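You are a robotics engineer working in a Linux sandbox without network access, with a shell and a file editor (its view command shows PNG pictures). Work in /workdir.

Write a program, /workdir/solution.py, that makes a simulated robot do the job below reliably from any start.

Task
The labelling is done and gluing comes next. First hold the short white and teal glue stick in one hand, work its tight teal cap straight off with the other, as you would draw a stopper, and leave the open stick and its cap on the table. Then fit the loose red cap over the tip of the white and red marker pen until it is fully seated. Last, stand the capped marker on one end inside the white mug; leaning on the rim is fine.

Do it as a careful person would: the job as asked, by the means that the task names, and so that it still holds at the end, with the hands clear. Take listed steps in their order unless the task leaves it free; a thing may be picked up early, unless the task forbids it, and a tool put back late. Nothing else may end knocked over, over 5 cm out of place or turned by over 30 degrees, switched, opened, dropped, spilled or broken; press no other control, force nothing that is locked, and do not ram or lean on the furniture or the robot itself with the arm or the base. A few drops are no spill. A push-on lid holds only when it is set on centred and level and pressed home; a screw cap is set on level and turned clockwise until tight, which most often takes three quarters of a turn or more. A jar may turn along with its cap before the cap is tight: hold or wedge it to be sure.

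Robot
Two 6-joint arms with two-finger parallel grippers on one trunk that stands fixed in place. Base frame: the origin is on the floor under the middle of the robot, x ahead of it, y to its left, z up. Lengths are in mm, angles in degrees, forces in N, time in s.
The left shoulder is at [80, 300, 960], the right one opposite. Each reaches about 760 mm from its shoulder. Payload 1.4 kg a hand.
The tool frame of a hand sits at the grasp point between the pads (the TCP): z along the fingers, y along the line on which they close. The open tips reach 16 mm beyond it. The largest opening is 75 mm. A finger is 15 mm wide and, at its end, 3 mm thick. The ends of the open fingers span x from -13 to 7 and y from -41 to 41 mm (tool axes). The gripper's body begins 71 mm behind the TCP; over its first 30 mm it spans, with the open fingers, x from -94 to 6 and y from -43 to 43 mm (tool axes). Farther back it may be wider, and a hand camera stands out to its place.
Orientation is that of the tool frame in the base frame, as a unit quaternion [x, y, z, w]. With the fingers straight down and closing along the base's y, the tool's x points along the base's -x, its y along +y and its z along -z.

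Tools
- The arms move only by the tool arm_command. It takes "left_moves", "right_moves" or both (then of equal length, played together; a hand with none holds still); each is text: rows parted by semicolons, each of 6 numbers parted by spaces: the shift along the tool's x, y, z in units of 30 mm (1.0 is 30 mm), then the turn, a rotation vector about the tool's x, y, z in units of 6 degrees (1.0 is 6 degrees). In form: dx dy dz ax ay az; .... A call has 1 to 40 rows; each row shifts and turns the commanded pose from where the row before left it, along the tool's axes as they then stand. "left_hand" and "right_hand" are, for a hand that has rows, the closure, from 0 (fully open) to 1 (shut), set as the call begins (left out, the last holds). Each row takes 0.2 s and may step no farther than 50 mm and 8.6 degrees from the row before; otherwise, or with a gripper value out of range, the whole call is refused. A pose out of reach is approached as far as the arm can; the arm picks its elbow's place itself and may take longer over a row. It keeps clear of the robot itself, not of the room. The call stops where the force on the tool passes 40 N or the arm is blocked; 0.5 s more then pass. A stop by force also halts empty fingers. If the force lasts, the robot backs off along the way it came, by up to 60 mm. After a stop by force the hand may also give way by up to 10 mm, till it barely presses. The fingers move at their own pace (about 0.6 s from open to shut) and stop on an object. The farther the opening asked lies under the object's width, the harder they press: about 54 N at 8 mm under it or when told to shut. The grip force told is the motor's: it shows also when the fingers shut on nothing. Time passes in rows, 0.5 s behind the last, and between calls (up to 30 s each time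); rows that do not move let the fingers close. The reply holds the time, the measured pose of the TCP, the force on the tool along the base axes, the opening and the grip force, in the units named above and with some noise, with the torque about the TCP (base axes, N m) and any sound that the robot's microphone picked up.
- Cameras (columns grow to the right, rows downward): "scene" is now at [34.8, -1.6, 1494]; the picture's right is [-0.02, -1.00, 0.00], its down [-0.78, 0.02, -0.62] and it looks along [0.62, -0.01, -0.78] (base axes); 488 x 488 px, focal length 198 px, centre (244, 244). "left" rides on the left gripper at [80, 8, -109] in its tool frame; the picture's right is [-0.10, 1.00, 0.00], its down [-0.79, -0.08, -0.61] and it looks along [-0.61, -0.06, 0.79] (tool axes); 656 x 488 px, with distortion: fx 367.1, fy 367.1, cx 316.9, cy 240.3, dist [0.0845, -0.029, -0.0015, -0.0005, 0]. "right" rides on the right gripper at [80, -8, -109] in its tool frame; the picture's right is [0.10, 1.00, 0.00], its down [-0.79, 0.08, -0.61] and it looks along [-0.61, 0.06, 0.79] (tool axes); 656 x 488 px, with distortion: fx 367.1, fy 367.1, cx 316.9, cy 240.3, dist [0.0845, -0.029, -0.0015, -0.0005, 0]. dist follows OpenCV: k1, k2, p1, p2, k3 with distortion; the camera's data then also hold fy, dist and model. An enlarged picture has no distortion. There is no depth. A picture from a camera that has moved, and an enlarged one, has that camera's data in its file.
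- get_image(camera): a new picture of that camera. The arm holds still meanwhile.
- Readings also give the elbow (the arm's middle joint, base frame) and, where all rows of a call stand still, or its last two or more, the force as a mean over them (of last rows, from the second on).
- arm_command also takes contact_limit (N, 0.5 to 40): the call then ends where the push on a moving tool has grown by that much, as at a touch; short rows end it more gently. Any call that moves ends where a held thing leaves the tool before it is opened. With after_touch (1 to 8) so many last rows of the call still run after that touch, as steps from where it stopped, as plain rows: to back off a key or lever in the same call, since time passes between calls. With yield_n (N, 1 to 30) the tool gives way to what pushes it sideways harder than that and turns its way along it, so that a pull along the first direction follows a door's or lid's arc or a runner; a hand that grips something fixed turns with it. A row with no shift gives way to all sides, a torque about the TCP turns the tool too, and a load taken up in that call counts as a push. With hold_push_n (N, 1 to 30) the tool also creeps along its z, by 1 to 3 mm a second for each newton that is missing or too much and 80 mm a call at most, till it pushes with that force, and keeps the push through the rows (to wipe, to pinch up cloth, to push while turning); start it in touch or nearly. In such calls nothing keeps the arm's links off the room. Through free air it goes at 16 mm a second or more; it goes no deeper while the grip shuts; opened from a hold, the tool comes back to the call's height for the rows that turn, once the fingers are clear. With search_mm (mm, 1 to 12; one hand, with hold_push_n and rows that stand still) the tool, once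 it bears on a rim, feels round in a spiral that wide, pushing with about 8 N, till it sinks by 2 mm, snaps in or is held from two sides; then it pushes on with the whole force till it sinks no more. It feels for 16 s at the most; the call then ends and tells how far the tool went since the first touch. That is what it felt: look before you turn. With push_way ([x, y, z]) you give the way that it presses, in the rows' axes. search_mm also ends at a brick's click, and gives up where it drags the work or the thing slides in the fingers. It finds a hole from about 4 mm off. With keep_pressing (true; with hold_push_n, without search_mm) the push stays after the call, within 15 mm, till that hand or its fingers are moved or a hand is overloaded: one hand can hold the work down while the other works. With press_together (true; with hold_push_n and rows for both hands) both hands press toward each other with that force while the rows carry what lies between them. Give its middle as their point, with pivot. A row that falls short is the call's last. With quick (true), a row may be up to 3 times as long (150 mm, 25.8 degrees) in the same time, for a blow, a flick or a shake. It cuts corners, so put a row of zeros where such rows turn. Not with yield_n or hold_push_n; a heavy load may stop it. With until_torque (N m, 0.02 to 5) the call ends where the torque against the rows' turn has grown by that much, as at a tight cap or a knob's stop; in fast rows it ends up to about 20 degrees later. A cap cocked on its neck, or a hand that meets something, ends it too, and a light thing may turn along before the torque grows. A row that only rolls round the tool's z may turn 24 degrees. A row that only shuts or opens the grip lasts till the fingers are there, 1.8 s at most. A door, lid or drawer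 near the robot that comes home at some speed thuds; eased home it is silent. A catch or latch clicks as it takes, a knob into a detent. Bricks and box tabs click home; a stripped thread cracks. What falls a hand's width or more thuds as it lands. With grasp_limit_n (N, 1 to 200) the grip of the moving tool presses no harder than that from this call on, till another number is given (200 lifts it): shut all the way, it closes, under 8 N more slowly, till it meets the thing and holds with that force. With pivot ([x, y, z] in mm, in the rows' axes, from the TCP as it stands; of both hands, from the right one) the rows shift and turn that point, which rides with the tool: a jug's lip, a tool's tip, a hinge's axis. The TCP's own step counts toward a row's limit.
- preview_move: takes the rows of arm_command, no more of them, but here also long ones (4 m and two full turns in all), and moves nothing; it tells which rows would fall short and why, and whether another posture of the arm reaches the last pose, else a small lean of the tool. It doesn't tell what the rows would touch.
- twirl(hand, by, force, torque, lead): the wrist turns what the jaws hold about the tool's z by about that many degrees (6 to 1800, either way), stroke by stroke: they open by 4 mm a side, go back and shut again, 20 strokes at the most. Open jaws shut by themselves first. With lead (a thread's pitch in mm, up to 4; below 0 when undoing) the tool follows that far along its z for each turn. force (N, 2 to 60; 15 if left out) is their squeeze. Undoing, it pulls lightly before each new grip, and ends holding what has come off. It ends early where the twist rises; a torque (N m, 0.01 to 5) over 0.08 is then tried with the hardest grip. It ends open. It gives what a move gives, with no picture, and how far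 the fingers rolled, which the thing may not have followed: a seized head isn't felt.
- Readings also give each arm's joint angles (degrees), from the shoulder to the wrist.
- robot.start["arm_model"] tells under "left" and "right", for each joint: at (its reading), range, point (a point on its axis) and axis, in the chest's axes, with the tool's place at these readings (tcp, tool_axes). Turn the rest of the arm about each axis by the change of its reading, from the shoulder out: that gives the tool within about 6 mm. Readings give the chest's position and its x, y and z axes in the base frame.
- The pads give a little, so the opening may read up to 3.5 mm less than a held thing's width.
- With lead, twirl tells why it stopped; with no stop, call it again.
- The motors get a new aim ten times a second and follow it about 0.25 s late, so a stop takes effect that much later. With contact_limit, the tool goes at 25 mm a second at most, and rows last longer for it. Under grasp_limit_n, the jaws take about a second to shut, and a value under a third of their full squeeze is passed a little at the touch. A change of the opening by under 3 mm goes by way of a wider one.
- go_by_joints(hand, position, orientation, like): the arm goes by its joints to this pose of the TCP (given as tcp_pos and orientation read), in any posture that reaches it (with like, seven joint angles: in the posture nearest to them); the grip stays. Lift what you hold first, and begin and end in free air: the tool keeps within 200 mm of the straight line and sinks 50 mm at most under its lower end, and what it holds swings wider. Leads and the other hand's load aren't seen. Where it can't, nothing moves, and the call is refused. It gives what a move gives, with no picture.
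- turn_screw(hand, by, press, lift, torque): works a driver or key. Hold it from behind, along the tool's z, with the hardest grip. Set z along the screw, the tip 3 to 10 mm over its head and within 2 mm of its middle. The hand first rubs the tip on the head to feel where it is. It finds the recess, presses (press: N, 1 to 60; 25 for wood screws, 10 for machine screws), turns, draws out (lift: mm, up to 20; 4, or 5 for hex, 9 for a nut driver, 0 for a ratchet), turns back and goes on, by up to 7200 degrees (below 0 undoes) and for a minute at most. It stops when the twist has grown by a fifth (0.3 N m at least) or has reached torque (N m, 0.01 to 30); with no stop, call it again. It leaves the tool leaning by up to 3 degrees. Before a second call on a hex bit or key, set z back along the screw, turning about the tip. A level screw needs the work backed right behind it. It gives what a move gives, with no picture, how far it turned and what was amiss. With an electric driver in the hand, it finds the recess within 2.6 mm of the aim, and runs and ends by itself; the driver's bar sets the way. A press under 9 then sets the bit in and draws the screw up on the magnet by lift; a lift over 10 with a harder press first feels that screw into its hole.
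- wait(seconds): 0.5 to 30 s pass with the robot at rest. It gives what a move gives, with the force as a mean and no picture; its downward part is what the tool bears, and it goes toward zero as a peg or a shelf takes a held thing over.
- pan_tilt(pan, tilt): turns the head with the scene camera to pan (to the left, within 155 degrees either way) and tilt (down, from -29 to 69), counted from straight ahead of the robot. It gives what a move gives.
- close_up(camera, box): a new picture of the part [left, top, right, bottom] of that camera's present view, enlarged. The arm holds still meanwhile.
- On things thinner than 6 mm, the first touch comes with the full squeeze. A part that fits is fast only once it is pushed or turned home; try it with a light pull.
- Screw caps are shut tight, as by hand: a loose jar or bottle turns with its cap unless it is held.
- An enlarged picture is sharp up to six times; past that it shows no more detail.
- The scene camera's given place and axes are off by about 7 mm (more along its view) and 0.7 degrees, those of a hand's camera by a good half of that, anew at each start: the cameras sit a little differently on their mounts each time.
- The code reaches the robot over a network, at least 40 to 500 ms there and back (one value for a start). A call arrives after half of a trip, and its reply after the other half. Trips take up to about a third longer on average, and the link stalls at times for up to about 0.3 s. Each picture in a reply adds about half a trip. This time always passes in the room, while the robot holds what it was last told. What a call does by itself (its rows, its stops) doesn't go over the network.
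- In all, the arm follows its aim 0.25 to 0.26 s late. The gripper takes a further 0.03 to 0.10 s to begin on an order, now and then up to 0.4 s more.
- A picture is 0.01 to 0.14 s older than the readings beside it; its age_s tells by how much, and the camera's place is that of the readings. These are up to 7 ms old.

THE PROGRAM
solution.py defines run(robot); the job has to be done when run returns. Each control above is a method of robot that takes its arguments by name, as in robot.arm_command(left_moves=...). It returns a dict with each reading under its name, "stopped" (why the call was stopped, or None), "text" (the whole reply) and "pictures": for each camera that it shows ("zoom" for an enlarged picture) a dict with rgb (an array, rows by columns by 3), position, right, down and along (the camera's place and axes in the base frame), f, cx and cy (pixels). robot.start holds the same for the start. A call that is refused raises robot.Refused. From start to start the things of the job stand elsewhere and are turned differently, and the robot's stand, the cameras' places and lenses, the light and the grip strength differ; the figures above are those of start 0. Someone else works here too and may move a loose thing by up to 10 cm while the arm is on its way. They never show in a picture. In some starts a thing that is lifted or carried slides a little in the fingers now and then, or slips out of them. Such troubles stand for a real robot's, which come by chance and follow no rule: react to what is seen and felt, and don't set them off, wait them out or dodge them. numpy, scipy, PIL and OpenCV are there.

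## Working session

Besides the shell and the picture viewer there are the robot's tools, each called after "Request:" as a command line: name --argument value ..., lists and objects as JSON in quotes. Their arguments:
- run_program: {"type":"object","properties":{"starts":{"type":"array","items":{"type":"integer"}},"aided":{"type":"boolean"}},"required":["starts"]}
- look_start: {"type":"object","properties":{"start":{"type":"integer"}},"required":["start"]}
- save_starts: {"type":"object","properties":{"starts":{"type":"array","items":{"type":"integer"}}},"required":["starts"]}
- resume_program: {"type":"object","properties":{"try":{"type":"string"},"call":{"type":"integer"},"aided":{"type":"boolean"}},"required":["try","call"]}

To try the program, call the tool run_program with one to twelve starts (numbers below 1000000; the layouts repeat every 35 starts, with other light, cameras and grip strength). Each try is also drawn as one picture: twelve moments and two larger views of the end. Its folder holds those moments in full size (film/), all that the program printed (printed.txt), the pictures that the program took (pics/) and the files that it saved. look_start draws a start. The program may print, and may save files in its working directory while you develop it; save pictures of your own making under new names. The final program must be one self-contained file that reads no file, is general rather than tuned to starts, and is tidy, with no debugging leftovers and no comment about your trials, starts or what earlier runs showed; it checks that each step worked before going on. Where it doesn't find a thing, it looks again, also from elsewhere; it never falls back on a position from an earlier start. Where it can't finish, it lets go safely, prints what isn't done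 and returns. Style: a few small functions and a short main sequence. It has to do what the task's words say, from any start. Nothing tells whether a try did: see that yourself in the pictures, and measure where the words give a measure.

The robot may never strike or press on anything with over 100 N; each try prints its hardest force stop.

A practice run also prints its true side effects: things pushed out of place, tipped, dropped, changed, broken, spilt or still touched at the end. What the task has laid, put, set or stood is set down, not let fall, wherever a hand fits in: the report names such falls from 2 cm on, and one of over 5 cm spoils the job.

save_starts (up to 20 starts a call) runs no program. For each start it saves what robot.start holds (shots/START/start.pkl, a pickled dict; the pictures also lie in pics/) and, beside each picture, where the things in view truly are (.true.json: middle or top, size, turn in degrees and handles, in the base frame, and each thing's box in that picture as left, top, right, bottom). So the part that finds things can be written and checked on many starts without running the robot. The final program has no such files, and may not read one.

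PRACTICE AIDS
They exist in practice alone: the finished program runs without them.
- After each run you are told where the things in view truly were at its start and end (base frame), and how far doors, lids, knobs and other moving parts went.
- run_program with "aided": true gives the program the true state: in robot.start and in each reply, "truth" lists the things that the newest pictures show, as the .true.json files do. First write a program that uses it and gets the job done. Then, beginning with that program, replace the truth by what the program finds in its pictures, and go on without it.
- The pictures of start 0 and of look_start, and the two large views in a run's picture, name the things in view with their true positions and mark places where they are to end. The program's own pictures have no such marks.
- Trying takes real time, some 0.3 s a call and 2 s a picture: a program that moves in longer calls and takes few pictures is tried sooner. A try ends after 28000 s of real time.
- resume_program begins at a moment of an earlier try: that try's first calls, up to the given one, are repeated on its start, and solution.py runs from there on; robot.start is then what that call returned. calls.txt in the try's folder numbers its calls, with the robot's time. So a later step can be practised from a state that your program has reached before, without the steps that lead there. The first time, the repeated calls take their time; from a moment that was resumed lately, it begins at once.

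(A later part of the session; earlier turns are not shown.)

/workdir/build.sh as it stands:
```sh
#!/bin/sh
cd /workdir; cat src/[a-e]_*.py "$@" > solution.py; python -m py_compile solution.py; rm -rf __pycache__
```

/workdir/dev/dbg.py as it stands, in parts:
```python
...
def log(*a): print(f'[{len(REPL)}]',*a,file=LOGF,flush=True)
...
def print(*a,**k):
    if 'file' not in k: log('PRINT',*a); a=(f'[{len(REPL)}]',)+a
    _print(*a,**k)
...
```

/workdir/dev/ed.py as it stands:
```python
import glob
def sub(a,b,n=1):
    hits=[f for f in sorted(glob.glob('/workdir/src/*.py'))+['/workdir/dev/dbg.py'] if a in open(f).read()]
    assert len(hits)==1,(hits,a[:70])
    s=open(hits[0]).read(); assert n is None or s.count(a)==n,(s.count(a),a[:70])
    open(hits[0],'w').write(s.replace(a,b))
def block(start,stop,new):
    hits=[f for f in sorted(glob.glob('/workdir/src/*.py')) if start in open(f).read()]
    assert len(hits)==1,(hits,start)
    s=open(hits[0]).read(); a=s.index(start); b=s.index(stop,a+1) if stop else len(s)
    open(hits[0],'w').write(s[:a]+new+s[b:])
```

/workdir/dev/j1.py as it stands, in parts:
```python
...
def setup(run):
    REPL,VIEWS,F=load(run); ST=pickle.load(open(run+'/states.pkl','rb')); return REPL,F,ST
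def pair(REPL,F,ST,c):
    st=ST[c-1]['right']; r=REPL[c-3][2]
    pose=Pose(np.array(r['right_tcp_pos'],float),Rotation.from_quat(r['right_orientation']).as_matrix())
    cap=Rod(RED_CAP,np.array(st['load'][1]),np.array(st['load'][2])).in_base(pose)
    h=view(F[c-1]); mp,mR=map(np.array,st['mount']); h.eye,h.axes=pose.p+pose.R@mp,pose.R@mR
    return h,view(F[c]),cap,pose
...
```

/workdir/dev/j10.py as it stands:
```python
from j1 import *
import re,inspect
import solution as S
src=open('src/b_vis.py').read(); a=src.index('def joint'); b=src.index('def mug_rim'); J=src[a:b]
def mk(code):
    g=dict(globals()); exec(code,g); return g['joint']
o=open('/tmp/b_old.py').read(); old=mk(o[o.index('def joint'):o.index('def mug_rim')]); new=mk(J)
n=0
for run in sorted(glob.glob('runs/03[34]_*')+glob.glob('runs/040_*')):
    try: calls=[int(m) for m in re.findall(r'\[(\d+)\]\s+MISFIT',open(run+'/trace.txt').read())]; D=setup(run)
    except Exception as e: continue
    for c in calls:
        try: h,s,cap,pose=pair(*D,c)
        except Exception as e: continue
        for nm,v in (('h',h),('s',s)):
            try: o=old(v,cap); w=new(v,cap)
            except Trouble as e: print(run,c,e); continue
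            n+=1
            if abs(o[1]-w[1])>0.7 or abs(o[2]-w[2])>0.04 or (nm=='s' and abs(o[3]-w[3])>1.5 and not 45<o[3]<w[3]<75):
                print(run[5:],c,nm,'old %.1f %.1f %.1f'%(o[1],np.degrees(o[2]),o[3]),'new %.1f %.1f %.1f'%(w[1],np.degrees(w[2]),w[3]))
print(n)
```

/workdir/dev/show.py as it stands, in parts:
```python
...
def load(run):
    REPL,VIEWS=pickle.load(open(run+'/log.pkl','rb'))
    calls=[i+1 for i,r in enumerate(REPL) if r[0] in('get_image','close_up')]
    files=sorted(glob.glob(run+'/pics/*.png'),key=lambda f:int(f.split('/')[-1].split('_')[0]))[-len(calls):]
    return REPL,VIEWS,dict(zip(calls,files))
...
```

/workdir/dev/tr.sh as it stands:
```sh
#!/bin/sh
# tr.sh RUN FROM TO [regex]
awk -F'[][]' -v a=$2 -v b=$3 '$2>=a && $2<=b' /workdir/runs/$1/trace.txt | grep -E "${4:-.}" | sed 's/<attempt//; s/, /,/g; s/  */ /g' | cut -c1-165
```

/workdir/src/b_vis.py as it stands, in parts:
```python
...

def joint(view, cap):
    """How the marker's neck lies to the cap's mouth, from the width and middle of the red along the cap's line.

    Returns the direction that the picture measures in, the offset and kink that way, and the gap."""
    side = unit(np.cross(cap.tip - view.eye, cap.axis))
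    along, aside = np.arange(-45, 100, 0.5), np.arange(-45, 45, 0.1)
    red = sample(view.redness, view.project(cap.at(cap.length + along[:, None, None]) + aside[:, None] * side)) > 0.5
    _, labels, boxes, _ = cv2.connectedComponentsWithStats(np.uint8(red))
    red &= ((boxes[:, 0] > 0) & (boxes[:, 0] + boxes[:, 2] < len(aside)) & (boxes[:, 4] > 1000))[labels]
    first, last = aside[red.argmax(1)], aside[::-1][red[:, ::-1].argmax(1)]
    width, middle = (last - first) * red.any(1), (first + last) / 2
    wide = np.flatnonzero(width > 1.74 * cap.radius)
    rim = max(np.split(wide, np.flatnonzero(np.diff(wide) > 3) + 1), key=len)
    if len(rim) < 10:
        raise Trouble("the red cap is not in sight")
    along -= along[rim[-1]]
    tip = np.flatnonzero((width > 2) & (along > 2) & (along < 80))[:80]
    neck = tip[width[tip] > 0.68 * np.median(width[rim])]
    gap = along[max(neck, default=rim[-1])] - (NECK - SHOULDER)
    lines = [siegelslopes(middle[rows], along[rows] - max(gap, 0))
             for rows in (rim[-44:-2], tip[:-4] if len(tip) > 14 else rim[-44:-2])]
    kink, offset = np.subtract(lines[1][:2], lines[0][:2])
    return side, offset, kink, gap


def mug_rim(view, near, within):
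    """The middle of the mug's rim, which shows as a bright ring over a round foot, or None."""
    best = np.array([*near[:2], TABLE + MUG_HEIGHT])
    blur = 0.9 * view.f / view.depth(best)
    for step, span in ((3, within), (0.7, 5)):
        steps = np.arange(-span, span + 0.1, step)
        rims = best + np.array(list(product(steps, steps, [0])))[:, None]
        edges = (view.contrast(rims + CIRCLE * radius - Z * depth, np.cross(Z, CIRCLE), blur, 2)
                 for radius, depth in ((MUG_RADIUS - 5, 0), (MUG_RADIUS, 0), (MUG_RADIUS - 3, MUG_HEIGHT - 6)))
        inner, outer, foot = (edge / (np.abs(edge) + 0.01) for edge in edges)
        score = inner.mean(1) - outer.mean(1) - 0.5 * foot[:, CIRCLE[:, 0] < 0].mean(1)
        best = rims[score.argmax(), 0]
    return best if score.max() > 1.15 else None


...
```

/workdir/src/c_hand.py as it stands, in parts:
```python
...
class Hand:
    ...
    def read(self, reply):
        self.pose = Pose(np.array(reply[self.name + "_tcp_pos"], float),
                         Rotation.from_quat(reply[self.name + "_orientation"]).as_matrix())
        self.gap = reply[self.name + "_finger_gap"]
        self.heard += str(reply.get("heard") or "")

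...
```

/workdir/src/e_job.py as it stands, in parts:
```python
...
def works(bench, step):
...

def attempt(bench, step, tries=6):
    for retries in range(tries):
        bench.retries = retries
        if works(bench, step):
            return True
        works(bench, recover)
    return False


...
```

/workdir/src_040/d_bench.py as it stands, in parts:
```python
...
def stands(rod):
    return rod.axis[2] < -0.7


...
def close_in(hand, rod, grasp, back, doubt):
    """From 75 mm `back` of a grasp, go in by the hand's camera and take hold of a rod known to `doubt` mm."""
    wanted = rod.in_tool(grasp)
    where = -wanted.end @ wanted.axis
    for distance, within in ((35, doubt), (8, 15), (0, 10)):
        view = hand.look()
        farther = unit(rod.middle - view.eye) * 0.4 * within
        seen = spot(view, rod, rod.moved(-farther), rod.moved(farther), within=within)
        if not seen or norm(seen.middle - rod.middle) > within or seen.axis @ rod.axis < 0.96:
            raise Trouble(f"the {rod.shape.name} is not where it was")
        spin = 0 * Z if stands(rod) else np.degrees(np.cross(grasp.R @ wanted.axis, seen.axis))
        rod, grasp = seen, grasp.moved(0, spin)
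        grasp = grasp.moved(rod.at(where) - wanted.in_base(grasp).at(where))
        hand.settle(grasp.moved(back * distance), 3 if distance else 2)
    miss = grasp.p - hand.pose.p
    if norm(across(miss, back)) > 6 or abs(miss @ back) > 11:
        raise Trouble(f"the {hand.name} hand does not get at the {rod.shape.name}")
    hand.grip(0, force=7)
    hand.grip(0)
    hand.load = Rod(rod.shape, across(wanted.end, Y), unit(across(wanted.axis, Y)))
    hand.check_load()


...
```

```bash
cd /workdir && export PYTHONPATH=$PYTHONPATH:dev && cp -r src src_041; dev/tr.sh 041_start147 160 330 'MISFIT|MEET|PRINT|LOAD|STRAIN' | cut -c1-220; python dev/j1.py 041_start147 200 229 270; echo; dev/tr.sh 041_start152 160 230 'MISFIT|MEET|PRINT|STEER|STRAIN' | cut -c1-200; echo;  dev/tr.sh 041_start156 210 267 'MUG|fit|PRINT|LOAD' | cut -c1-200
```

```text
[160] LOAD left marker [-22.58 -0.23 -6.82] [0.83 0.01 0.55] gap 15.9 held mid [531.51 51.96 758.44]
[163] LOAD left marker [-23.66 -0.33 -5.41] [0.85 0.01 0.53] gap 15.7 held mid [527.88 54.86 799.18]
[163] MEETING_POSES [array([ 491.91,-199.17, 860.14]),array([507.16,-74.82,864.42])]
[168] LOAD left marker [-23.87 -0.31 -5.08] [0.85 0. 0.53] gap 15.7 held mid [517.41 -64.79 867.08]
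[168] LOAD right red cap [-7.36 0. -8.17] [0.66 0. 0.75] gap 16.0 held mid [ 484.41 -247.17 863.83]
[172] MISFIT off [-18.1 3.45 16.17] spin [ 2.7 -0.48 0.93] gap 56.4
[182] MISFIT off [ 2.99 -0.44 -1.14] spin [-2.81 0.53 -1.78] gap 25.4
[200] PRINT Trouble: the red cap is not in sight
[210] STRAIN True
[211] MEETING_POSES [array([ 491.91,-199.17, 860.14]),array([506.91,-74.82,864.53])]
[216] LOAD left marker [-23.71 -0.23 -5.29] [0.85 0. 0.53] gap 15.7 held mid [516.16 -67.61 866.19]
[216] LOAD right red cap [-7.36 0. -8.17] [0.66 0. 0.75] gap 16.0 held mid [ 485.37 -245.26 864.29]
[220] MISFIT off [-17.55 3.27 14.17] spin [ 0.23 -0.05 -0.84] gap 55.9
[229] PRINT Trouble: the red cap is not in sight
[239] STRAIN True
[240] MEETING_POSES [array([ 471.91,-199.17, 860.14]),array([487.06,-74.79,864.44])]
[245] LOAD left marker [-23.73 -0.25 -5.26] [0.85 0. 0.53] gap 15.7 held mid [496.34 -64.99 866.32]
[245] LOAD right red cap [-7.36 0. -8.17] [0.66 0. 0.75] gap 16.0 held mid [ 466.18 -246.36 864.44]
[249] MISFIT off [-18.42 3.34 15.32] spin [ 2.64 -0.47 0.61] gap 57.4
[259] MISFIT off [ 2.46 -0.44 0.5 ] spin [-1.02 0.21 -0.77] gap 25.9
[270] PRINT Trouble: the red cap is not in sight
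[280] STRAIN True
[281] MEETING_POSES [array([ 471.91,-199.17, 860.14]),array([487.03,-74.79,864.44])]
[286] LOAD left marker [-23.71 -0.23 -5.3 ] [0.85 0. 0.53] gap 15.7 held mid [495.93 -64.3 865.98]
[286] LOAD right red cap [-7.36 0. -8.17] [0.66 0. 0.75] gap 16.0 held mid [ 465.18 -242.56 867.13]
[290] MISFIT off [-17.51 3.05 14.34] spin [ 0.84 -0.15 -0.62] gap 53.9
[299] MISFIT off [ 1.27 -0.26 1.6 ] spin [ 2.5 -0.48 0.36] gap 28.9
[311] MISFIT off [ 0.78 0.09 -4.25] spin [ 1.62 -0.3 0.29] gap 4.9
[318] MISFIT off [-1.11 0.16 0.34] spin [-2.54 0.49 -0.8 ] gap 0.9
[322] PRINT Trouble: the red cap is not in sight
200 o0.7 k-0.2 g21 [ 0.98 -0.19  0.07]
229 o2.7 k-0.0 g27 [ 0.98 -0.19  0.08]
270 o1.2 k0.0 g2 [ 0.98 -0.19  0.08]

[162] MEETING_POSES [array([ 371.91,-179.17, 860.18]),array([386.74,-55.03,864.84])]
[171] MISFIT off [ 6.16 -1.07 3.73] spin [ 3.59 -0.67 -3.39] gap 41.9
[186] STEER [10.58 17.27 4.79] calls 15 left [-0.83 0.32 -0.52] lead [-0.25 1.46 4.4 ] L [387.7,-63.5,866.7]
[189] MISFIT off [-2.49 0.56 0.53] spin [-1.36 0.34 -0.25] gap 21.9
[195] STEER [ 2.21 19.89 1.19] calls 6 left [ 0.26 -0.53 -0.18] lead [1.17 0.01 1.75] L [387.8,-63.8,866.8]
[198] MISFIT off [-1.72 0.2 4.37] spin [-1.5 0.37 -0.05] gap -18.6
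[198] PRINT Trouble: the cap and the marker's tip do not come into line
[208] STRAIN True
[209] MEETING_POSES [array([ 371.91,-179.17, 860.18]),array([388.59,-55.19,866.38])]
[218] MISFIT off [ 6.54 -1.21 3.87] spin [ 3.25 -0.56 -4.38] gap 41.9

[215] MUG_RIM [770.9 -5.8 845. ]
[217] fit capped marker share 0.88 OK end [438.34 413.29 915.87] axis [0.046,-0.996,-0.08]
[217] LOAD left capped marker [-25.2 -0.25 -4.1 ] [0.86 0. 0.5 ] gap 15.8 held mid [441.55 343.39 910.22]
[221] fit capped marker share 0.59 OK end [ 722.96 19.05 1021.32] axis [0.331,-0.132,-0.935]
[221] LOAD left capped marker [-25.32 -0.3 -3.9 ] [0.87 0. 0.5 ] gap 15.8 held mid [746.16 9.79 955.71]
[222] MUG_RIM [770.8 -6.6 845. ]
[222] fit capped marker share 0.54 OK end [ 715.56 18.27 1021.94] axis [0.328,-0.072,-0.942]
[225] fit capped marker share 0.59 OK end [ 727.18 17.42 1023.79] axis [0.361,-0.199,-0.911]
[225] LOAD left capped marker [-25.23 3.99 -3.91] [ 0.86 -0.04 0.5 ] gap 15.8 held mid [752.52 3.49 959.82]
[226] MUG_RIM [770.7 -6.7 845. ]
[226] fit capped marker share 0.49 REJECT end [ 721.09 13.07 1022.88] axis [0.374,-0.099,-0.922]
[226] PRINT Trouble: the marker does not show over the mug
[233] MUG_RIM [770.9 -5.8 845. ]
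[235] fit capped marker share 0.88 OK end [437.47 417.05 907.8 ] axis [0.029,-0.995,-0.092]
[235] LOAD left capped marker [-25.28 -0.21 -4. ] [0.87 0. 0.5 ] gap 15.8 held mid [439.53 347.18 901.36]
[239] fit capped marker share 0.60 OK end [ 721.34 17.41 1009.95] axis [0.317,-0.114,-0.942]
[239] LOAD left capped marker [-25.19 -2.6 -4.12] [0.86 0.03 0.5 ] gap 15.8 held mid [743.57 9.43 943.84]
[240] MUG_RIM [770.8 -6.6 845. ]
[240] fit capped marker share 0.56 OK end [ 714.84 18.51 1011.1 ] axis [0.304,-0.074,-0.95]
[243] fit capped marker share 0.63 OK end [ 722.72 20.84 1000.29] axis [0.371,-0.211,-0.905]
[243] LOAD left capped marker [-25.21 1.87 -4.05] [ 0.86 -0.02 0.5 ] gap 15.8 held mid [748.75 6.06 936.79]
[244] MUG_RIM [770.7 -6.7 845. ]
[244] fit capped marker share 0.53 OK end [718.65 17.34 999.23] axis [0.373,-0.126,-0.919]
[260] MUG_RIM None
[266] MUG_RIM [780.6 -10.4 845. ]
[267] PRINT Done.
```

View /workdir/v/m.png

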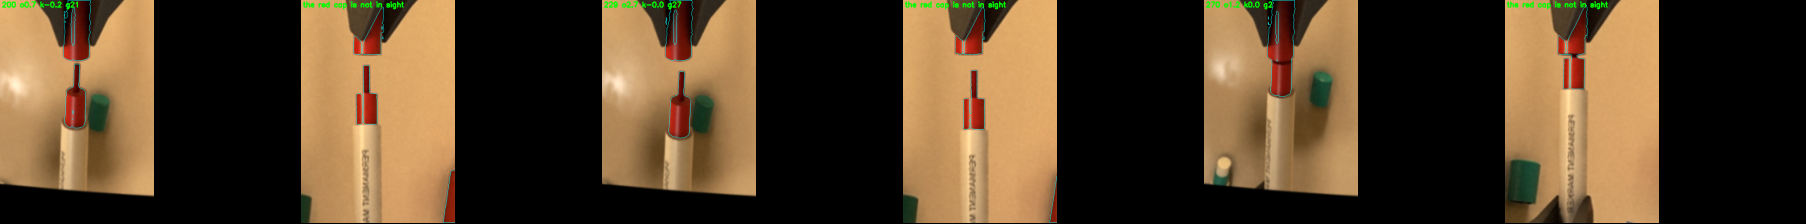

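```bash
cd /workdir && export PYTHONPATH=$PYTHONPATH:dev; dev/tr.sh 041_start147 108 142 'mv r|fit|LOAD|PRINT' | cut -c1-200; python dev/j1.py 041_start152 171 189 198
```

```text
[108] mv r lower<lay_down<empty_hands at [522.2,-102.3,774.7] lead [-2.0,1.3,-13.3] [-0.4,0.4,0.3] F [-3.0,-0.6,3.7] gap 20.0 marg 17
[109] mv r lower<lay_down<empty_hands at [522.5,-102.3,775.6] lead [-2.3,1.3,-6.2] [-0.4,0.4,0.3] F [0.8,-1.1,1.5] gap 20.0 marg 17
[112] mv r lay_down<empty_hands<put_away_glue at [514.6,-102.1,821.4] lead [5.6,1.1,8.0] [-0.5,-1.4,0.1] F [0.2,0.1,-3.2] gap 45.0 marg 17
[113] mv r travel<park<survey at [518.3,-102.0,887.7] lead [1.9,1.0,7.3] [-0.5,-1.2,0.1] F [0.0,-0.6,-1.7] gap 45.0 marg 17
[114] mv r travel<park<survey at [438.2,-391.5,913.9] lead [1.8,1.5,6.1] [-0.2,-0.9,0.2] F [5.4,-2.5,0.7] gap 45.0 marg 33
[115] fit red cap share 1.00 OK end [596.66 34.1 791.37] axis [0.013,-0.004,-1.0]
[116] fit red cap share 0.99 OK end [594.69 33.6 793. ] axis [0.019,-0.006,-1.0]
[117] mv r travel<take<fetch at [476.3,-196.4,897.7] lead [0.3,0.1,-2.7] [-0.5,0.4,0.6] F [-3.2,-1.2,-0.8] gap 45.0 marg 5
[118] mv r travel<take<fetch at [551.8,6.5,895.7] lead [0.3,0.5,-0.7] [-0.2,-0.4,0.4] F [3.5,2.4,1.0] gap 45.0 marg 24
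[119] mv r travel<take<fetch at [552.6,7.7,845.4] lead [-0.5,-0.7,-7.7] [-0.5,0.2,0.3] F [-4.1,-3.1,1.7] gap 45.0 marg 32
[121] fit red cap share 0.99 OK end [610.08 60.37 818.69] axis [0.079,-0.005,-0.997]
[122] mv r nudge<settle<close_in at [591.7,46.2,830.3] lead [-1.5,1.5,-4.3] [-0.4,0.1,0.1] F [-8.0,-5.1,0.0] gap 45.0 marg 5
[123] mv r nudge<settle<close_in at [590.4,47.7,831.7] lead [-1.1,1.8,-2.3] [-0.3,0.0,-0.3] F [-4.5,-3.9,0.1] gap 45.0 marg 5
[124] mv r nudge<settle<close_in at [590.9,48.7,832.1] lead [-1.1,1.1,-0.7] [-0.2,0.1,-0.3] F [3.3,1.1,0.2] gap 45.0 marg 5
[126] fit red cap share 1.00 OK end [607.94 58.34 816.38] axis [0.158,0.053,-0.986]
[127] mv r nudge<settle<close_in at [603.6,56.4,815.3] lead [0.3,0.8,-4.4] [-0.4,0.5,-0.1] F [-12.4,-7.0,0.3] gap 45.0 marg -1
[128] mv r nudge<settle<close_in at [605.9,57.5,814.8] lead [-0.6,-0.6,-7.7] [-0.6,0.6,-0.0] F [-11.8,-8.3,0.2] gap 45.0 marg -3
[129] mv r nudge<settle<close_in at [603.9,54.6,806.3] lead [0.4,1.0,-2.5] [-0.1,-0.1,0.1] F [-13.3,-8.6,1.6] gap 45.0 marg -2
[131] fit red cap share 0.79 OK end [608.32 57.75 816.05] axis [0.155,0.052,-0.987]
[132] mv r nudge<settle<close_in at [608.9,57.1,808.7] lead [-0.7,0.1,-7.7] [-0.5,0.4,0.3] F [-14.1,-9.6,1.3] gap 45.0 marg -3
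[133] mv r nudge<settle<close_in at [607.4,57.5,801.6] lead [0.1,-0.1,-4.2] [-0.4,0.2,0.4] F [-2.6,-1.1,0.5] gap 45.0 marg -3
[135] LOAD right red cap [-7.36 0. -8.17] [0.66 0. 0.75] gap 16.0 held mid [607.28 56.98 785.2 ]
[136] mv r take<fetch<cap_marker at [598.0,50.6,845.9] lead [2.0,1.9,11.5] [0.5,-0.9,0.2] F [1.9,1.5,-0.7] gap 16.0 marg -3
[136] LOAD right red cap [-7.36 0. -8.17] [0.66 0. 0.75] gap 16.0 held mid [598.01 50.57 835.9 ]
[137] mv r travel<park<survey at [566.3,29.4,925.1] lead [0.2,1.2,0.9] [0.2,-0.4,0.1] F [8.5,5.8,2.5] gap 16.0 marg 6
[138] mv r travel<park<survey at [445.6,-192.7,918.7] lead [-0.2,-2.7,4.3] [-0.3,-0.3,0.4] F [4.9,1.4,1.0] gap 16.0 marg 5
[139] mv r travel<park<survey at [438.7,-389.6,915.9] lead [1.3,-0.4,4.1] [0.1,-0.8,-0.5] F [3.6,-2.0,0.3] gap 16.0 marg 33
[140] fit marker share 0.88 OK end [520.68 113.52 756.45] axis [0.001,-1.0,0.005]
[141] fit marker share 1.00 OK end [523.14 113.94 751.42] axis [0.029,-0.999,-0.03]
171 o6.4 k3.5 g48 [ 0.98 -0.18  0.03]
171 o7.3 k4.8 g42 [ 0.85 -0.15  0.5 ]
189 o-2.5 k0.2 g26 [ 0.97 -0.23  0.04]
189 o-1.9 k-0.5 g22 [ 0.82 -0.23  0.52]
198 o-1.5 k-0.0 g4 [ 0.97 -0.24  0.05]
198 o0.8 k-0.8 g-19 [ 0.82 -0.23  0.52]
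```

View /workdir/v/m.png

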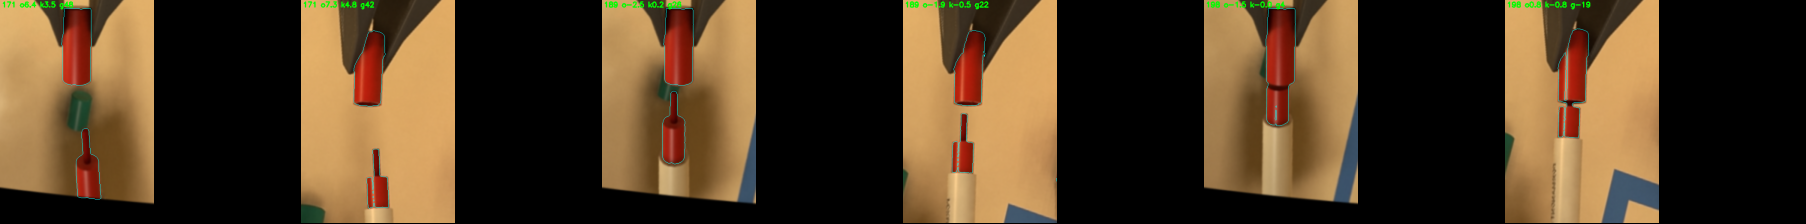

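```bash
cd /workdir && export PYTHONPATH=$PYTHONPATH:dev; python dev/show.py runs/041_start147 121 126 131 171 172 && echo ok
```

```text
ok
```

View /workdir/v/m.png

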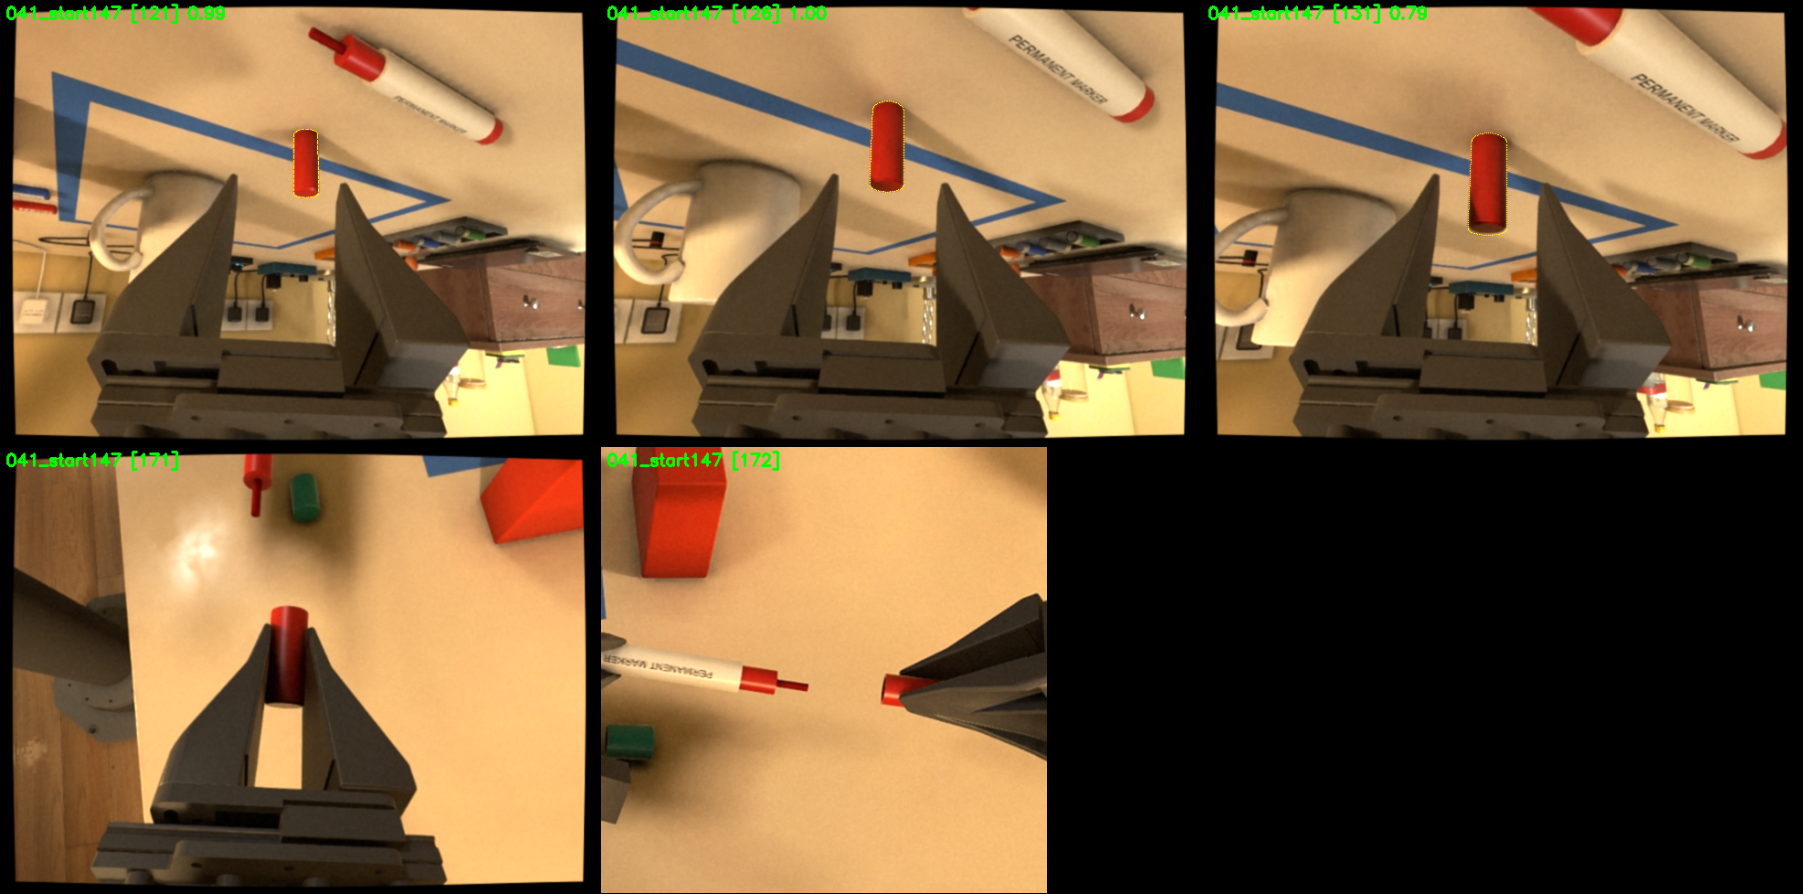

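```bash
cd /workdir && export PYTHONPATH=$PYTHONPATH:dev && cp src/b_vis.py /tmp/b_old.py && python - <<'E'
from ed import *
sub('''    _, labels, boxes, _ = cv2.connectedComponentsWithStats(np.uint8(red))
''','''    without_glints = cv2.morphologyEx(np.uint8(red), cv2.MORPH_CLOSE, np.ones((1, 31)))
    _, labels, boxes, _ = cv2.connectedComponentsWithStats(without_glints)
''')
E
./build.sh dev/dbg.py
sed -i "s#glob.glob('runs/040_\*')#glob.glob('runs/04[01]_*')#; s#r'\\\\\[(\\\\d+)\\\\\]\\\\s+MISFIT'#r'\\\\[(\\\\d+)\\\\]\\\\s+(?:MISFIT|PRINT Trouble: the red cap is not)'#" dev/j10.py
python - <<'E'
s=open('dev/j10.py').read()
s=s.replace("""            try: o=old(v,cap); w=new(v,cap)
""","""            try: o=old(v,cap)
            except Trouble: o=(0,99,0,99)
            try: w=new(v,cap)
""")
open('dev/j10.py','w').write(s)
E
grep -n findall dev/j10.py; timeout 570 python dev/j10.py | tail -50
```

```text
10:    try: calls=[int(m) for m in re.findall(r'\[(\d+)\]\s+(?:MISFIT|PRINT Trouble: the red cap is not)',open(run+'/trace.txt').read())]; D=setup(run)
033_start122 359 h old 1.4 22.5 4.4 new 4.6 17.6 -8.1
033_start122 367 h old 2.5 20.5 5.9 new 4.9 13.7 -6.6
033_start122 501 h old 0.2 7.6 8.9 new -2.4 15.8 -1.6
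033_start122 618 h old -17.9 -36.2 51.4 new 0.0 0.0 -18.6
041_start147 200 s old 99.0 0.0 99.0 new -0.4 0.3 22.4
041_start147 229 s old 99.0 0.0 99.0 new 3.2 0.0 25.4
041_start147 270 s old 99.0 0.0 99.0 new 1.6 -0.5 1.9
041_start147 322 s old 99.0 0.0 99.0 new 0.0 0.0 -18.6
041_start147 365 s old 99.0 0.0 99.0 new 2.4 0.3 3.4
041_start147 410 s old 99.0 0.0 99.0 new 3.5 1.2 23.9
041_start152 198 s old 0.8 -0.8 -18.6 new -1.2 -0.7 2.4
834
```

```bash
cd /workdir && export PYTHONPATH=$PYTHONPATH:dev && cat > dev/j11.py <<'E'
from j1 import *
import re
src=open('src/b_vis.py').read(); a=src.index('def joint'); b=src.index('def mug_rim'); J=src[a:b]
g=dict(globals()); exec(J.replace("    along -= along[rim[-1]]","    return along[rim[-1]]"),g); rimpos=g['joint']
out=[]
for pat in sys.argv[1:]:
  for run in sorted(glob.glob('runs/%s_*'%pat)):
    try: calls=[int(m) for m in re.findall(r'\[(\d+)\]\s+MISFIT',open(run+'/trace.txt').read())]; D=setup(run)
    except Exception as e: continue
    if not calls: continue
    h,s,cap,pose=pair(*D,calls[0]); out.append('%s:%.0f'%(run[14:],rimpos(h,cap)))
print(' '.join(out))
E
python dev/j11.py 030 033 034 040 041
```

```text
110:-0 111:-2 113:-2 114:2 115:0 116:-2 117:-2 118:-2 120:-2 121:6 112:-2 115:2 119:0 122:-10 123:-3 124:0 125:-1 126:1 127:-0 128:-3 129:-6 130:0 119:-2 122:2 124:4 125:-3 131:-2 132:1 133:5 134:0 135:2 136:0 137:3 138:2 125:2 135:2 139:2 140:2 141:-0 142:4 143:0 144:0 145:6 146:2 147:-12 148:5 149:4 150:1 151:3 152:2 153:0 154:0 155:2 156:4 157:4 158:5
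```

```bash
cd /workdir && for r in 033_start122 033_start129 034_start122; do n=$(grep -m1 'LOAD right red cap' runs/$r/trace.txt | sed 's/^\[\([0-9]*\)\].*/\1/'); echo $r; dev/tr.sh $r $((n-11)) $((n+1)) 'mv r|fit' | cut -c1-170; done
```

```text
033_start122
[117] fit red cap share 1.00 OK end [509.97 103.4 802.19] axis [0.034,0.019,-0.999]
[118] mv r nudge<settle<close_in at [511.7,103.3,827.0] lead [-1.5,-1.1,-10.0] [-0.6,0.8,-0.2] F [0.7,0.0,1.4] gap 45.2 marg 21
[119] mv r nudge<settle<close_in at [510.8,104.0,826.3] lead [-2.1,-1.5,-10.1] [-0.5,0.9,-0.3] F [-1.6,-2.6,1.2] gap 45.2 marg 20
[121] fit red cap share 1.00 OK end [504.76 102.39 802.53] axis [0.083,0.068,-0.994]
[122] mv r nudge<settle<close_in at [505.0,103.7,799.9] lead [-1.5,-2.0,-10.3] [-0.3,0.9,-0.5] F [0.5,-0.4,1.7] gap 45.2 marg 24
[124] fit red cap share 1.00 OK end [502.74 101.01 802.25] axis [0.118,0.098,-0.988]
[125] mv r nudge<settle<close_in at [503.6,102.3,789.8] lead [-1.1,-2.1,-8.6] [-0.1,0.3,-0.3] F [-1.3,-1.4,2.0] gap 45.2 marg 26
[126] mv r nudge<settle<close_in at [503.6,102.0,787.8] lead [-0.8,-1.9,-5.0] [-0.1,0.2,-0.2] F [1.5,1.9,2.0] gap 45.2 marg 27
[129] mv r take<fetch<cap_marker at [499.5,97.8,830.3] lead [3.3,2.3,12.5] [1.0,-1.0,-0.1] F [-4.3,-4.6,-2.3] gap 16.2 marg 22
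033_start129
[118] fit red cap share 1.00 OK end [458.23 90.86 795.58] axis [0.009,0.027,-1.0]
[119] mv r nudge<settle<close_in at [458.3,92.8,820.0] lead [-2.1,-3.6,-8.4] [-0.8,0.6,0.2] F [0.3,-0.5,1.3] gap 44.9 marg 45
[120] mv r nudge<settle<close_in at [459.1,91.3,819.5] lead [-2.9,-3.8,-8.3] [-0.8,0.8,-0.0] F [-0.3,0.3,1.2] gap 44.9 marg 45
[122] fit red cap share 1.00 OK end [458.34 87.01 795.24] axis [0.044,0.078,-0.996]
[123] mv r nudge<settle<close_in at [457.8,87.9,791.5] lead [-1.7,-3.8,-7.4] [-0.4,0.5,-0.3] F [-1.0,-0.2,1.4] gap 44.9 marg 47
[125] fit red cap share 0.99 OK end [457.88 85.69 794.89] axis [0.079,0.117,-0.99]
[126] mv r nudge<settle<close_in at [459.3,88.0,785.0] lead [-2.3,-4.8,-8.3] [-0.3,0.5,-0.2] F [0.8,0.5,2.3] gap 44.9 marg 49
[127] mv r nudge<settle<close_in at [457.7,86.2,782.1] lead [-1.2,-4.1,-6.4] [-0.1,0.4,-0.3] F [0.3,0.6,0.6] gap 44.9 marg 49
[130] mv r take<fetch<cap_marker at [454.0,80.2,824.0] lead [2.5,1.9,11.7] [0.8,-0.8,-0.3] F [-0.2,0.2,-2.8] gap 16.3 marg 45
034_start122
[122] mv r nudge<settle<close_in at [493.9,86.8,818.5] lead [-0.2,0.8,-4.3] [-0.1,0.3,-0.4] F [-3.6,-4.5,0.1] gap 44.9 marg 32
[124] fit red cap share 1.00 OK end [505. 100.29 803.54] axis [0.096,0.079,-0.992]
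[125] mv r nudge<settle<close_in at [500.4,95.4,798.3] lead [1.2,3.1,-4.0] [-0.0,0.2,-0.3] F [-5.0,-4.5,2.4] gap 44.9 marg 27
[126] mv r nudge<settle<close_in at [503.6,99.2,799.4] lead [-0.6,1.7,-4.9] [-0.2,0.6,-0.3] F [-4.1,-4.9,2.1] gap 44.9 marg 26
[127] mv r nudge<settle<close_in at [502.3,98.3,798.8] lead [-1.0,1.1,-5.1] [-0.1,0.5,-0.4] F [-4.8,-4.3,1.4] gap 44.9 marg 26
[129] fit red cap share 1.00 OK end [502.78 99.95 802.55] axis [0.129,0.109,-0.986]
[130] mv r nudge<settle<close_in at [502.2,99.3,790.4] lead [0.8,3.1,-3.9] [0.1,-0.0,-0.0] F [-3.8,-4.3,1.2] gap 44.9 marg 25
[131] mv r nudge<settle<close_in at [503.7,101.2,792.1] lead [1.1,3.1,-4.3] [-0.0,0.1,0.3] F [-3.7,-4.4,1.8] gap 44.9 marg 25
[134] mv r take<fetch<cap_marker at [501.8,100.0,834.4] lead [3.0,4.3,13.4] [0.9,-0.7,-0.1] F [1.8,-0.6,-2.3] gap 16.2 marg 21
```

```bash
cd /workdir && cat > dev/g5.py <<'E'
import pickle,glob,re,sys,numpy as np
out=[]
for pat in sys.argv[1:]:
  for run in sorted(glob.glob('runs/%s_*'%pat)):
    t=open(run+'/trace.txt').read(); m=re.search(r'\[(\d+)\]\s+LOAD right red cap',t)
    if not m: continue
    n=int(m.group(1)); R,V=pickle.load(open(run+'/log.pkl','rb'))
    top=[v for v in V if v[0]<n][-1][4][2]
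    z=[R[i][2]['right_tcp_pos'][2]-(top-11) for i in (n-3,n-2,n-1)]
    out.append('%s:%.0f,%.0f,%.0f'%(run[14:],*z))
print('  '.join(out))
E
python dev/g5.py 033 034 040 041
```

```text
112:-1,-1,-1  115:-1,0,0  119:-1,-0,0  122:-3,-7,-7  123:-2,-2,-2  124:1,0,0  125:-0,-1,-1  126:1,0,0  127:-2,-1,-1  128:-1,-3,-4  129:-2,-4,-4  130:1,-1,-1  119:-1,-2,-2  122:1,1,1  124:1,2,2  125:-3,-2,-2  131:-1,-2,-2  132:-0,1,1  133:-1,2,2  134:-0,0,0  135:1,1,1  136:1,0,-0  137:1,1,1  138:2,1,1  125:-0,1,1  135:1,1,1  139:1,1,1  140:0,1,1  141:1,0,0  142:1,2,2  143:0,1,1  144:-2,-0,-1  145:2,2,2  146:-1,1,1  147:-3,-7,-10  148:1,2,2  149:0,1,1  150:-1,-0,-0  151:-1,1,1  152:1,2,2  153:1,0,0  154:-1,-1,-1  155:0,0,0  156:1,1,1  157:3,3,3  158:0,2,2
```

```bash
cd /workdir && export PYTHONPATH=$PYTHONPATH:dev && python - <<'E'
from ed import *
sub('''    for distance, within in ((35, doubt), (8, 15), (0, 10)):
''','''    for distance, within in [(35, doubt), (8, 15)] + [(0, 10)] * (2 if stands(rod) else 1):
''')
sub('''def attempt(bench, step, tries=6):
    for retries in range(tries):
        bench.retries = retries
        if works(bench, step):
            return True
        works(bench, recover)
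    return False
''','''def attempt(bench, step, tries=7):
    """Try a step until it works. After every third failure the things are put down, to be taken afresh."""
    for retries in range(tries):
        bench.retries = retries
        if works(bench, step):
            return True
        works(bench, recover)
        if retries % 3 == 2:
            works(bench, empty_hands)
    return False
''')
E
python dev/show.py runs/041_start156 222 226 244 260 266 && dev/tr.sh 041_start156 244 267 'mv l' | cut -c1-170
```

```text
[245] mv l lower_into_mug<stand_in_mug<works at [721.1,12.7,974.0] lead [2.4,-5.0,10.6] [-0.8,-1.9,-0.5] F [0.0,1.6,0.1] gap 15.8 marg 15
[246] mv l lower_into_mug<stand_in_mug<works at [722.0,12.0,965.7] lead [3.1,-5.4,6.9] [-0.7,-1.8,-0.4] F [-2.1,1.8,2.0] gap 15.8 marg 15
[247] mv l lower_into_mug<stand_in_mug<works at [722.8,11.5,956.4] lead [3.1,-5.3,4.2] [-0.6,-1.5,-0.4] F [1.3,0.1,2.1] gap 15.8 marg 15
[248] mv l lower_into_mug<stand_in_mug<works at [722.0,11.8,944.8] lead [3.6,-5.4,3.8] [-0.6,-1.5,-0.4] F [-0.1,0.1,1.8] gap 15.8 marg 16
[249] mv l lower_into_mug<stand_in_mug<works at [722.7,11.7,929.6] lead [4.3,-6.0,7.0] [-0.7,-1.8,-0.3] F [-1.1,1.0,1.0] gap 15.8 marg 16
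[250] mv l lower_into_mug<stand_in_mug<works at [725.9,9.4,912.4] lead [6.0,-6.6,12.2] [-1.0,-2.4,-0.4] F [-6.9,4.1,1.2] gap 15.8 marg 13
[251] mv l lower_into_mug<stand_in_mug<works at [732.8,6.4,902.9] lead [6.4,-7.3,9.7] [-0.7,-1.8,-0.3] F [-8.4,3.5,1.1] gap 15.8 marg 9
[252] mv l lower_into_mug<stand_in_mug<works at [735.5,2.7,888.9] lead [6.9,-5.8,11.7] [-0.7,-2.2,-0.1] F [-7.4,4.0,0.7] gap 15.8 marg 7
[253] mv l lower<lower_into_mug<stand_in_mug at [735.9,2.2,884.2] lead [6.5,-5.3,12.4] [-0.8,-2.3,-0.2] F [-4.2,1.8,0.4] gap 15.8 marg 7
[254] mv l lower<lower_into_mug<stand_in_mug at [736.2,2.1,881.9] lead [6.2,-5.2,10.7] [-0.8,-2.2,-0.2] F [-7.8,3.2,1.5] gap 15.8 marg 7
[255] mv l lower<lower_into_mug<stand_in_mug at [736.6,2.2,881.5] lead [5.8,-5.3,7.1] [-0.6,-2.0,-0.2] F [-3.2,2.1,2.1] gap 15.8 marg 7
[256] mv l lower<lower_into_mug<stand_in_mug at [737.1,2.1,880.6] lead [5.3,-5.2,4.0] [-0.5,-1.5,-0.2] F [-6.5,3.4,3.9] gap 15.8 marg 7
[257] mv l lower<lower_into_mug<stand_in_mug at [737.5,1.6,879.8] lead [4.9,-4.7,0.8] [-0.3,-1.2,-0.2] F [-12.8,5.4,4.5] gap 15.8 marg 7
[258] mv l lower<lower_into_mug<stand_in_mug at [738.2,1.2,879.6] lead [4.2,-4.3,-3.0] [-0.1,-0.6,-0.1] F [-6.7,2.3,3.9] gap 15.8 marg 7
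[259] mv l lower<lower_into_mug<stand_in_mug at [738.2,1.1,880.4] lead [4.2,-4.2,8.2] [-0.1,-0.6,-0.3] F [-6.8,3.2,1.3] gap 15.8 marg 7
[263] mv l stand_in_mug<works at [644.9,40.4,875.3] lead [6.0,-4.1,21.4] [-0.8,-3.0,-0.2] F [5.0,-1.5,-2.3] gap 44.9 marg 28
[264] mv l travel<park<survey at [481.1,224.8,908.7] lead [5.3,-1.1,-0.3] [0.1,-1.4,0.1] F [-6.1,0.2,-1.9] gap 44.9 marg 0
[265] mv l travel<park<survey at [434.0,393.1,915.1] lead [6.0,-3.1,4.9] [-0.3,-2.9,0.2] F [2.8,1.6,-0.3] gap 44.9 marg 33
```

View /workdir/v/m.png

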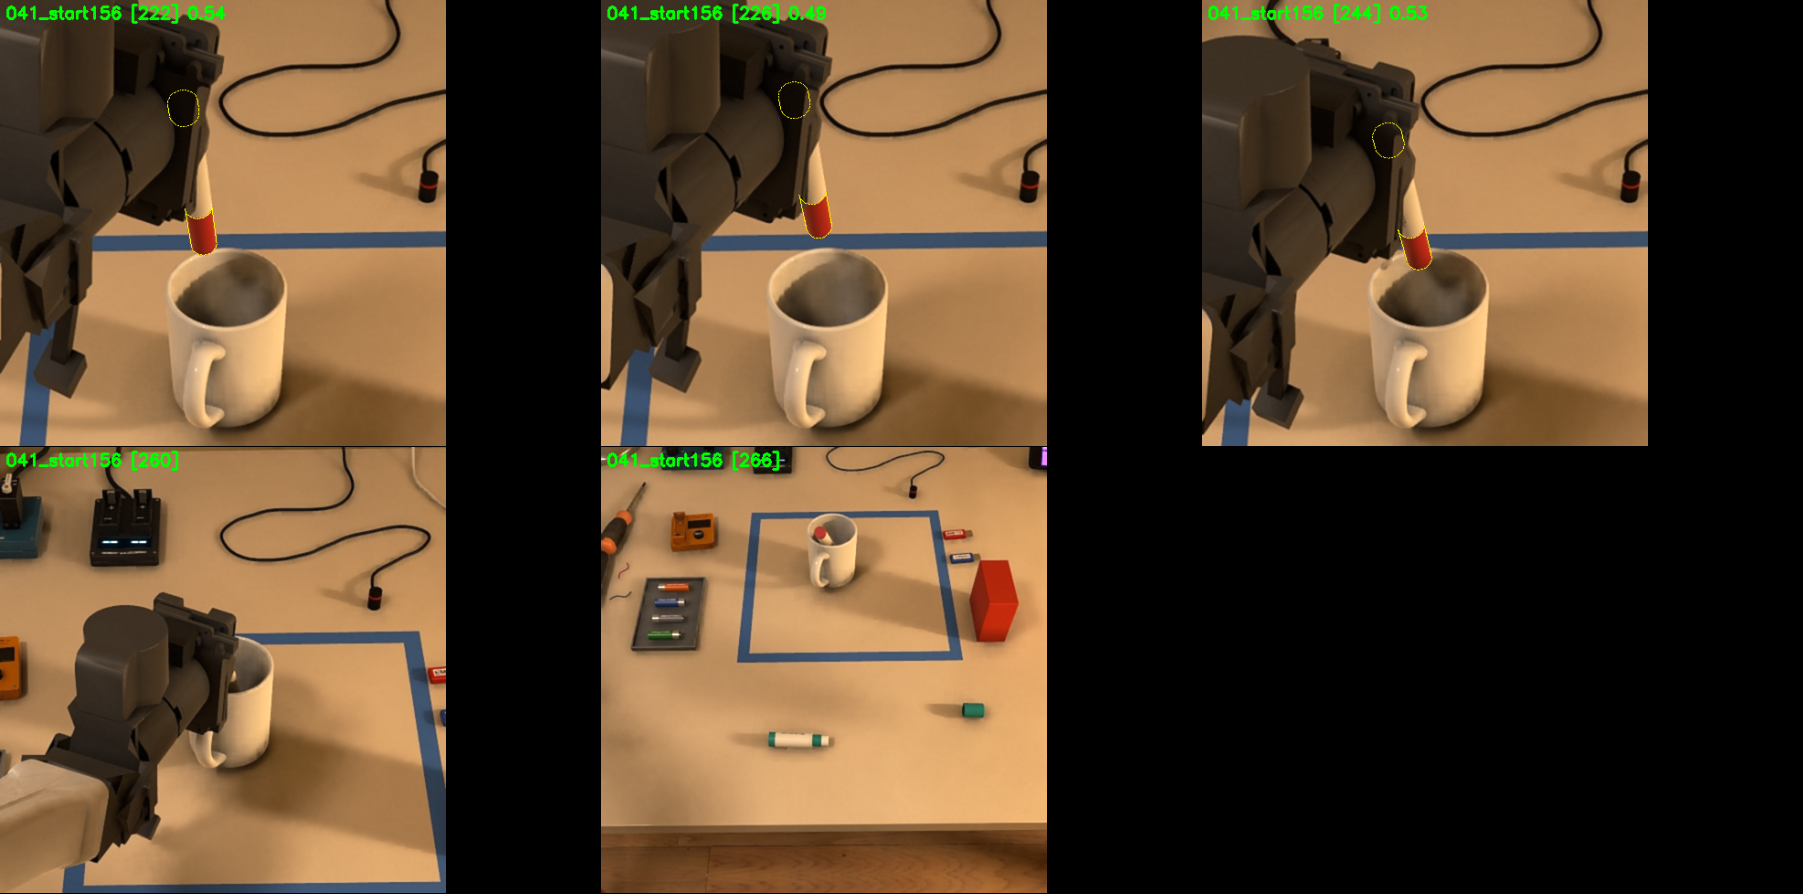

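```bash
cd /workdir && cat dev/resume.py; ls runs | sed 's/_.*//' | uniq -c | tr '\n' ' '; grep -l "slipped out" runs/*/trace.txt; grep -n "LOAD\|STRAIN\|MEET" runs/041_start148/trace.txt | cut -c1-60 | sed 's/^[0-9]*://' | awk '{print $1,$2,$3,$4,$5}' | tr '\n' ';'
```

```text
"""resume.py 'code' RUN:CALL ...  -> solution.py that restores the hands' state (picked by the clock) and runs code"""
import sys,pickle,os,re,subprocess,numpy as np
from scipy.spatial.transform import Rotation as Ro
S={}
for a in sys.argv[2:]:
    run,c=a.split(':'); c=int(c); run='runs/'+run; REPL,VIEWS=pickle.load(open(run+'/log.pkl','rb')); r=REPL[c-1][2]
    if os.path.exists(run+'/states.pkl'): st=pickle.load(open(run+'/states.pkl','rb'))[c]
    else:
        L=[l for l in open(run+'/trace.txt') if l[0]=='[' and int(l[1:l.index(']')])<=c]; st={}
        num=lambda s:[float(x) for x in re.findall(r'-?\d+\.\d*',s)]
        for n in('left','right'):
            m=num([l for l in L if ' mv '+n[0] in l][-1]); ld=[l for l in L if 'LOAD '+n in l][-1]; v=num(ld)
            R=Ro.from_rotvec(m[6:9],degrees=True).as_matrix()@Ro.from_quat(r[n+'_orientation']).as_matrix()
            k,eye,axes=[x for x in VIEWS if REPL[x[0]-1][1].get('camera')==n][0][:3]; q=REPL[k-2][2]; Q=Ro.from_quat(q[n+'_orientation']).as_matrix()
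            st[n]=dict(aim=[np.add(m[:3],m[3:6]).tolist(),R.tolist()],mount=[((eye-q[n+'_tcp_pos'])@Q).tolist(),(Q.T@axes).tolist()],load=[ld.split(n+' ')[1].split(' [')[0],v[:3],v[3:6]])
    S[tuple(r['left_tcp_pos']+r['right_tcp_pos']+[r['clock']])]=st
open('dev/_res.py','w').write(f'''
_S={S!r}
def _run(robot):
    bench=Bench.__new__(Bench); bench.robot=robot
    bench.hands=bench.left,bench.right=left,right=Hand(robot,"left",1),Hand(robot,"right",-1)
    bench.scene=View(robot.get_image(camera="scene")); r=robot.start; bench.homes={{GLUE:np.array([450,-100,750.])}}; bench.laid=set(); bench.retries=0
    st=_S[min(_S,key=lambda k:norm(np.array(k)-np.r_[r['left_tcp_pos'],r['right_tcp_pos'],r['clock']]))]
    shapes={{s.name:s for s in globals().values() if isinstance(s,Shape)}}
    for h in bench.hands:
        s=st[h.name]; h.aim=Pose(*map(np.array,s['aim'])); h.mount=Pose(*map(np.array,s['mount']))
        h.load=s['load'] and Rod(shapes[s['load'][0]],*map(np.array,s['load'][1:]))
'''+''.join('    '+l+'\n' for l in sys.argv[1].split('\n')))
subprocess.run(['./build.sh','dev/dbg.py','dev/_res.py'])
      1 003       1 004       1 005       1 006       1 007      12 008       2 009       1 010       1 011       1 012       1 013       1 014       1 015       4 016       3 017       6 018       1 019       1 020       4 021       6 022       4 023       4 024       1 025       1 026       1 027       1 028      10 029      12 030       1 031       1 032      12 033      12 034       1 035       1 036       1 037       1 038       1 039      10 040      12 041 runs/021_start0/trace.txt
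[33] LOAD right glue stick;[36] LOAD right glue stick;[36] MEETING_POSES [array([ 473.11, -181.85,;[41] LOAD right glue stick;[59] LOAD left glue stick;[71] STRAIN True  ;[76] LOAD left open glue;[80] LOAD left open glue;[96] LOAD right glue cap;[98] LOAD right glue cap;[134] LOAD right red cap;[135] LOAD right red cap;[159] LOAD left marker [-28.21;[162] LOAD left marker [-28.45;[162] MEETING_POSES [array([ 451.91, -199.17,;[167] LOAD left marker [-26.62;[167] LOAD right red cap;[201] STRAIN True  ;[213] LOAD left capped marker;[217] LOAD left capped marker;[222] LOAD left capped marker;
```

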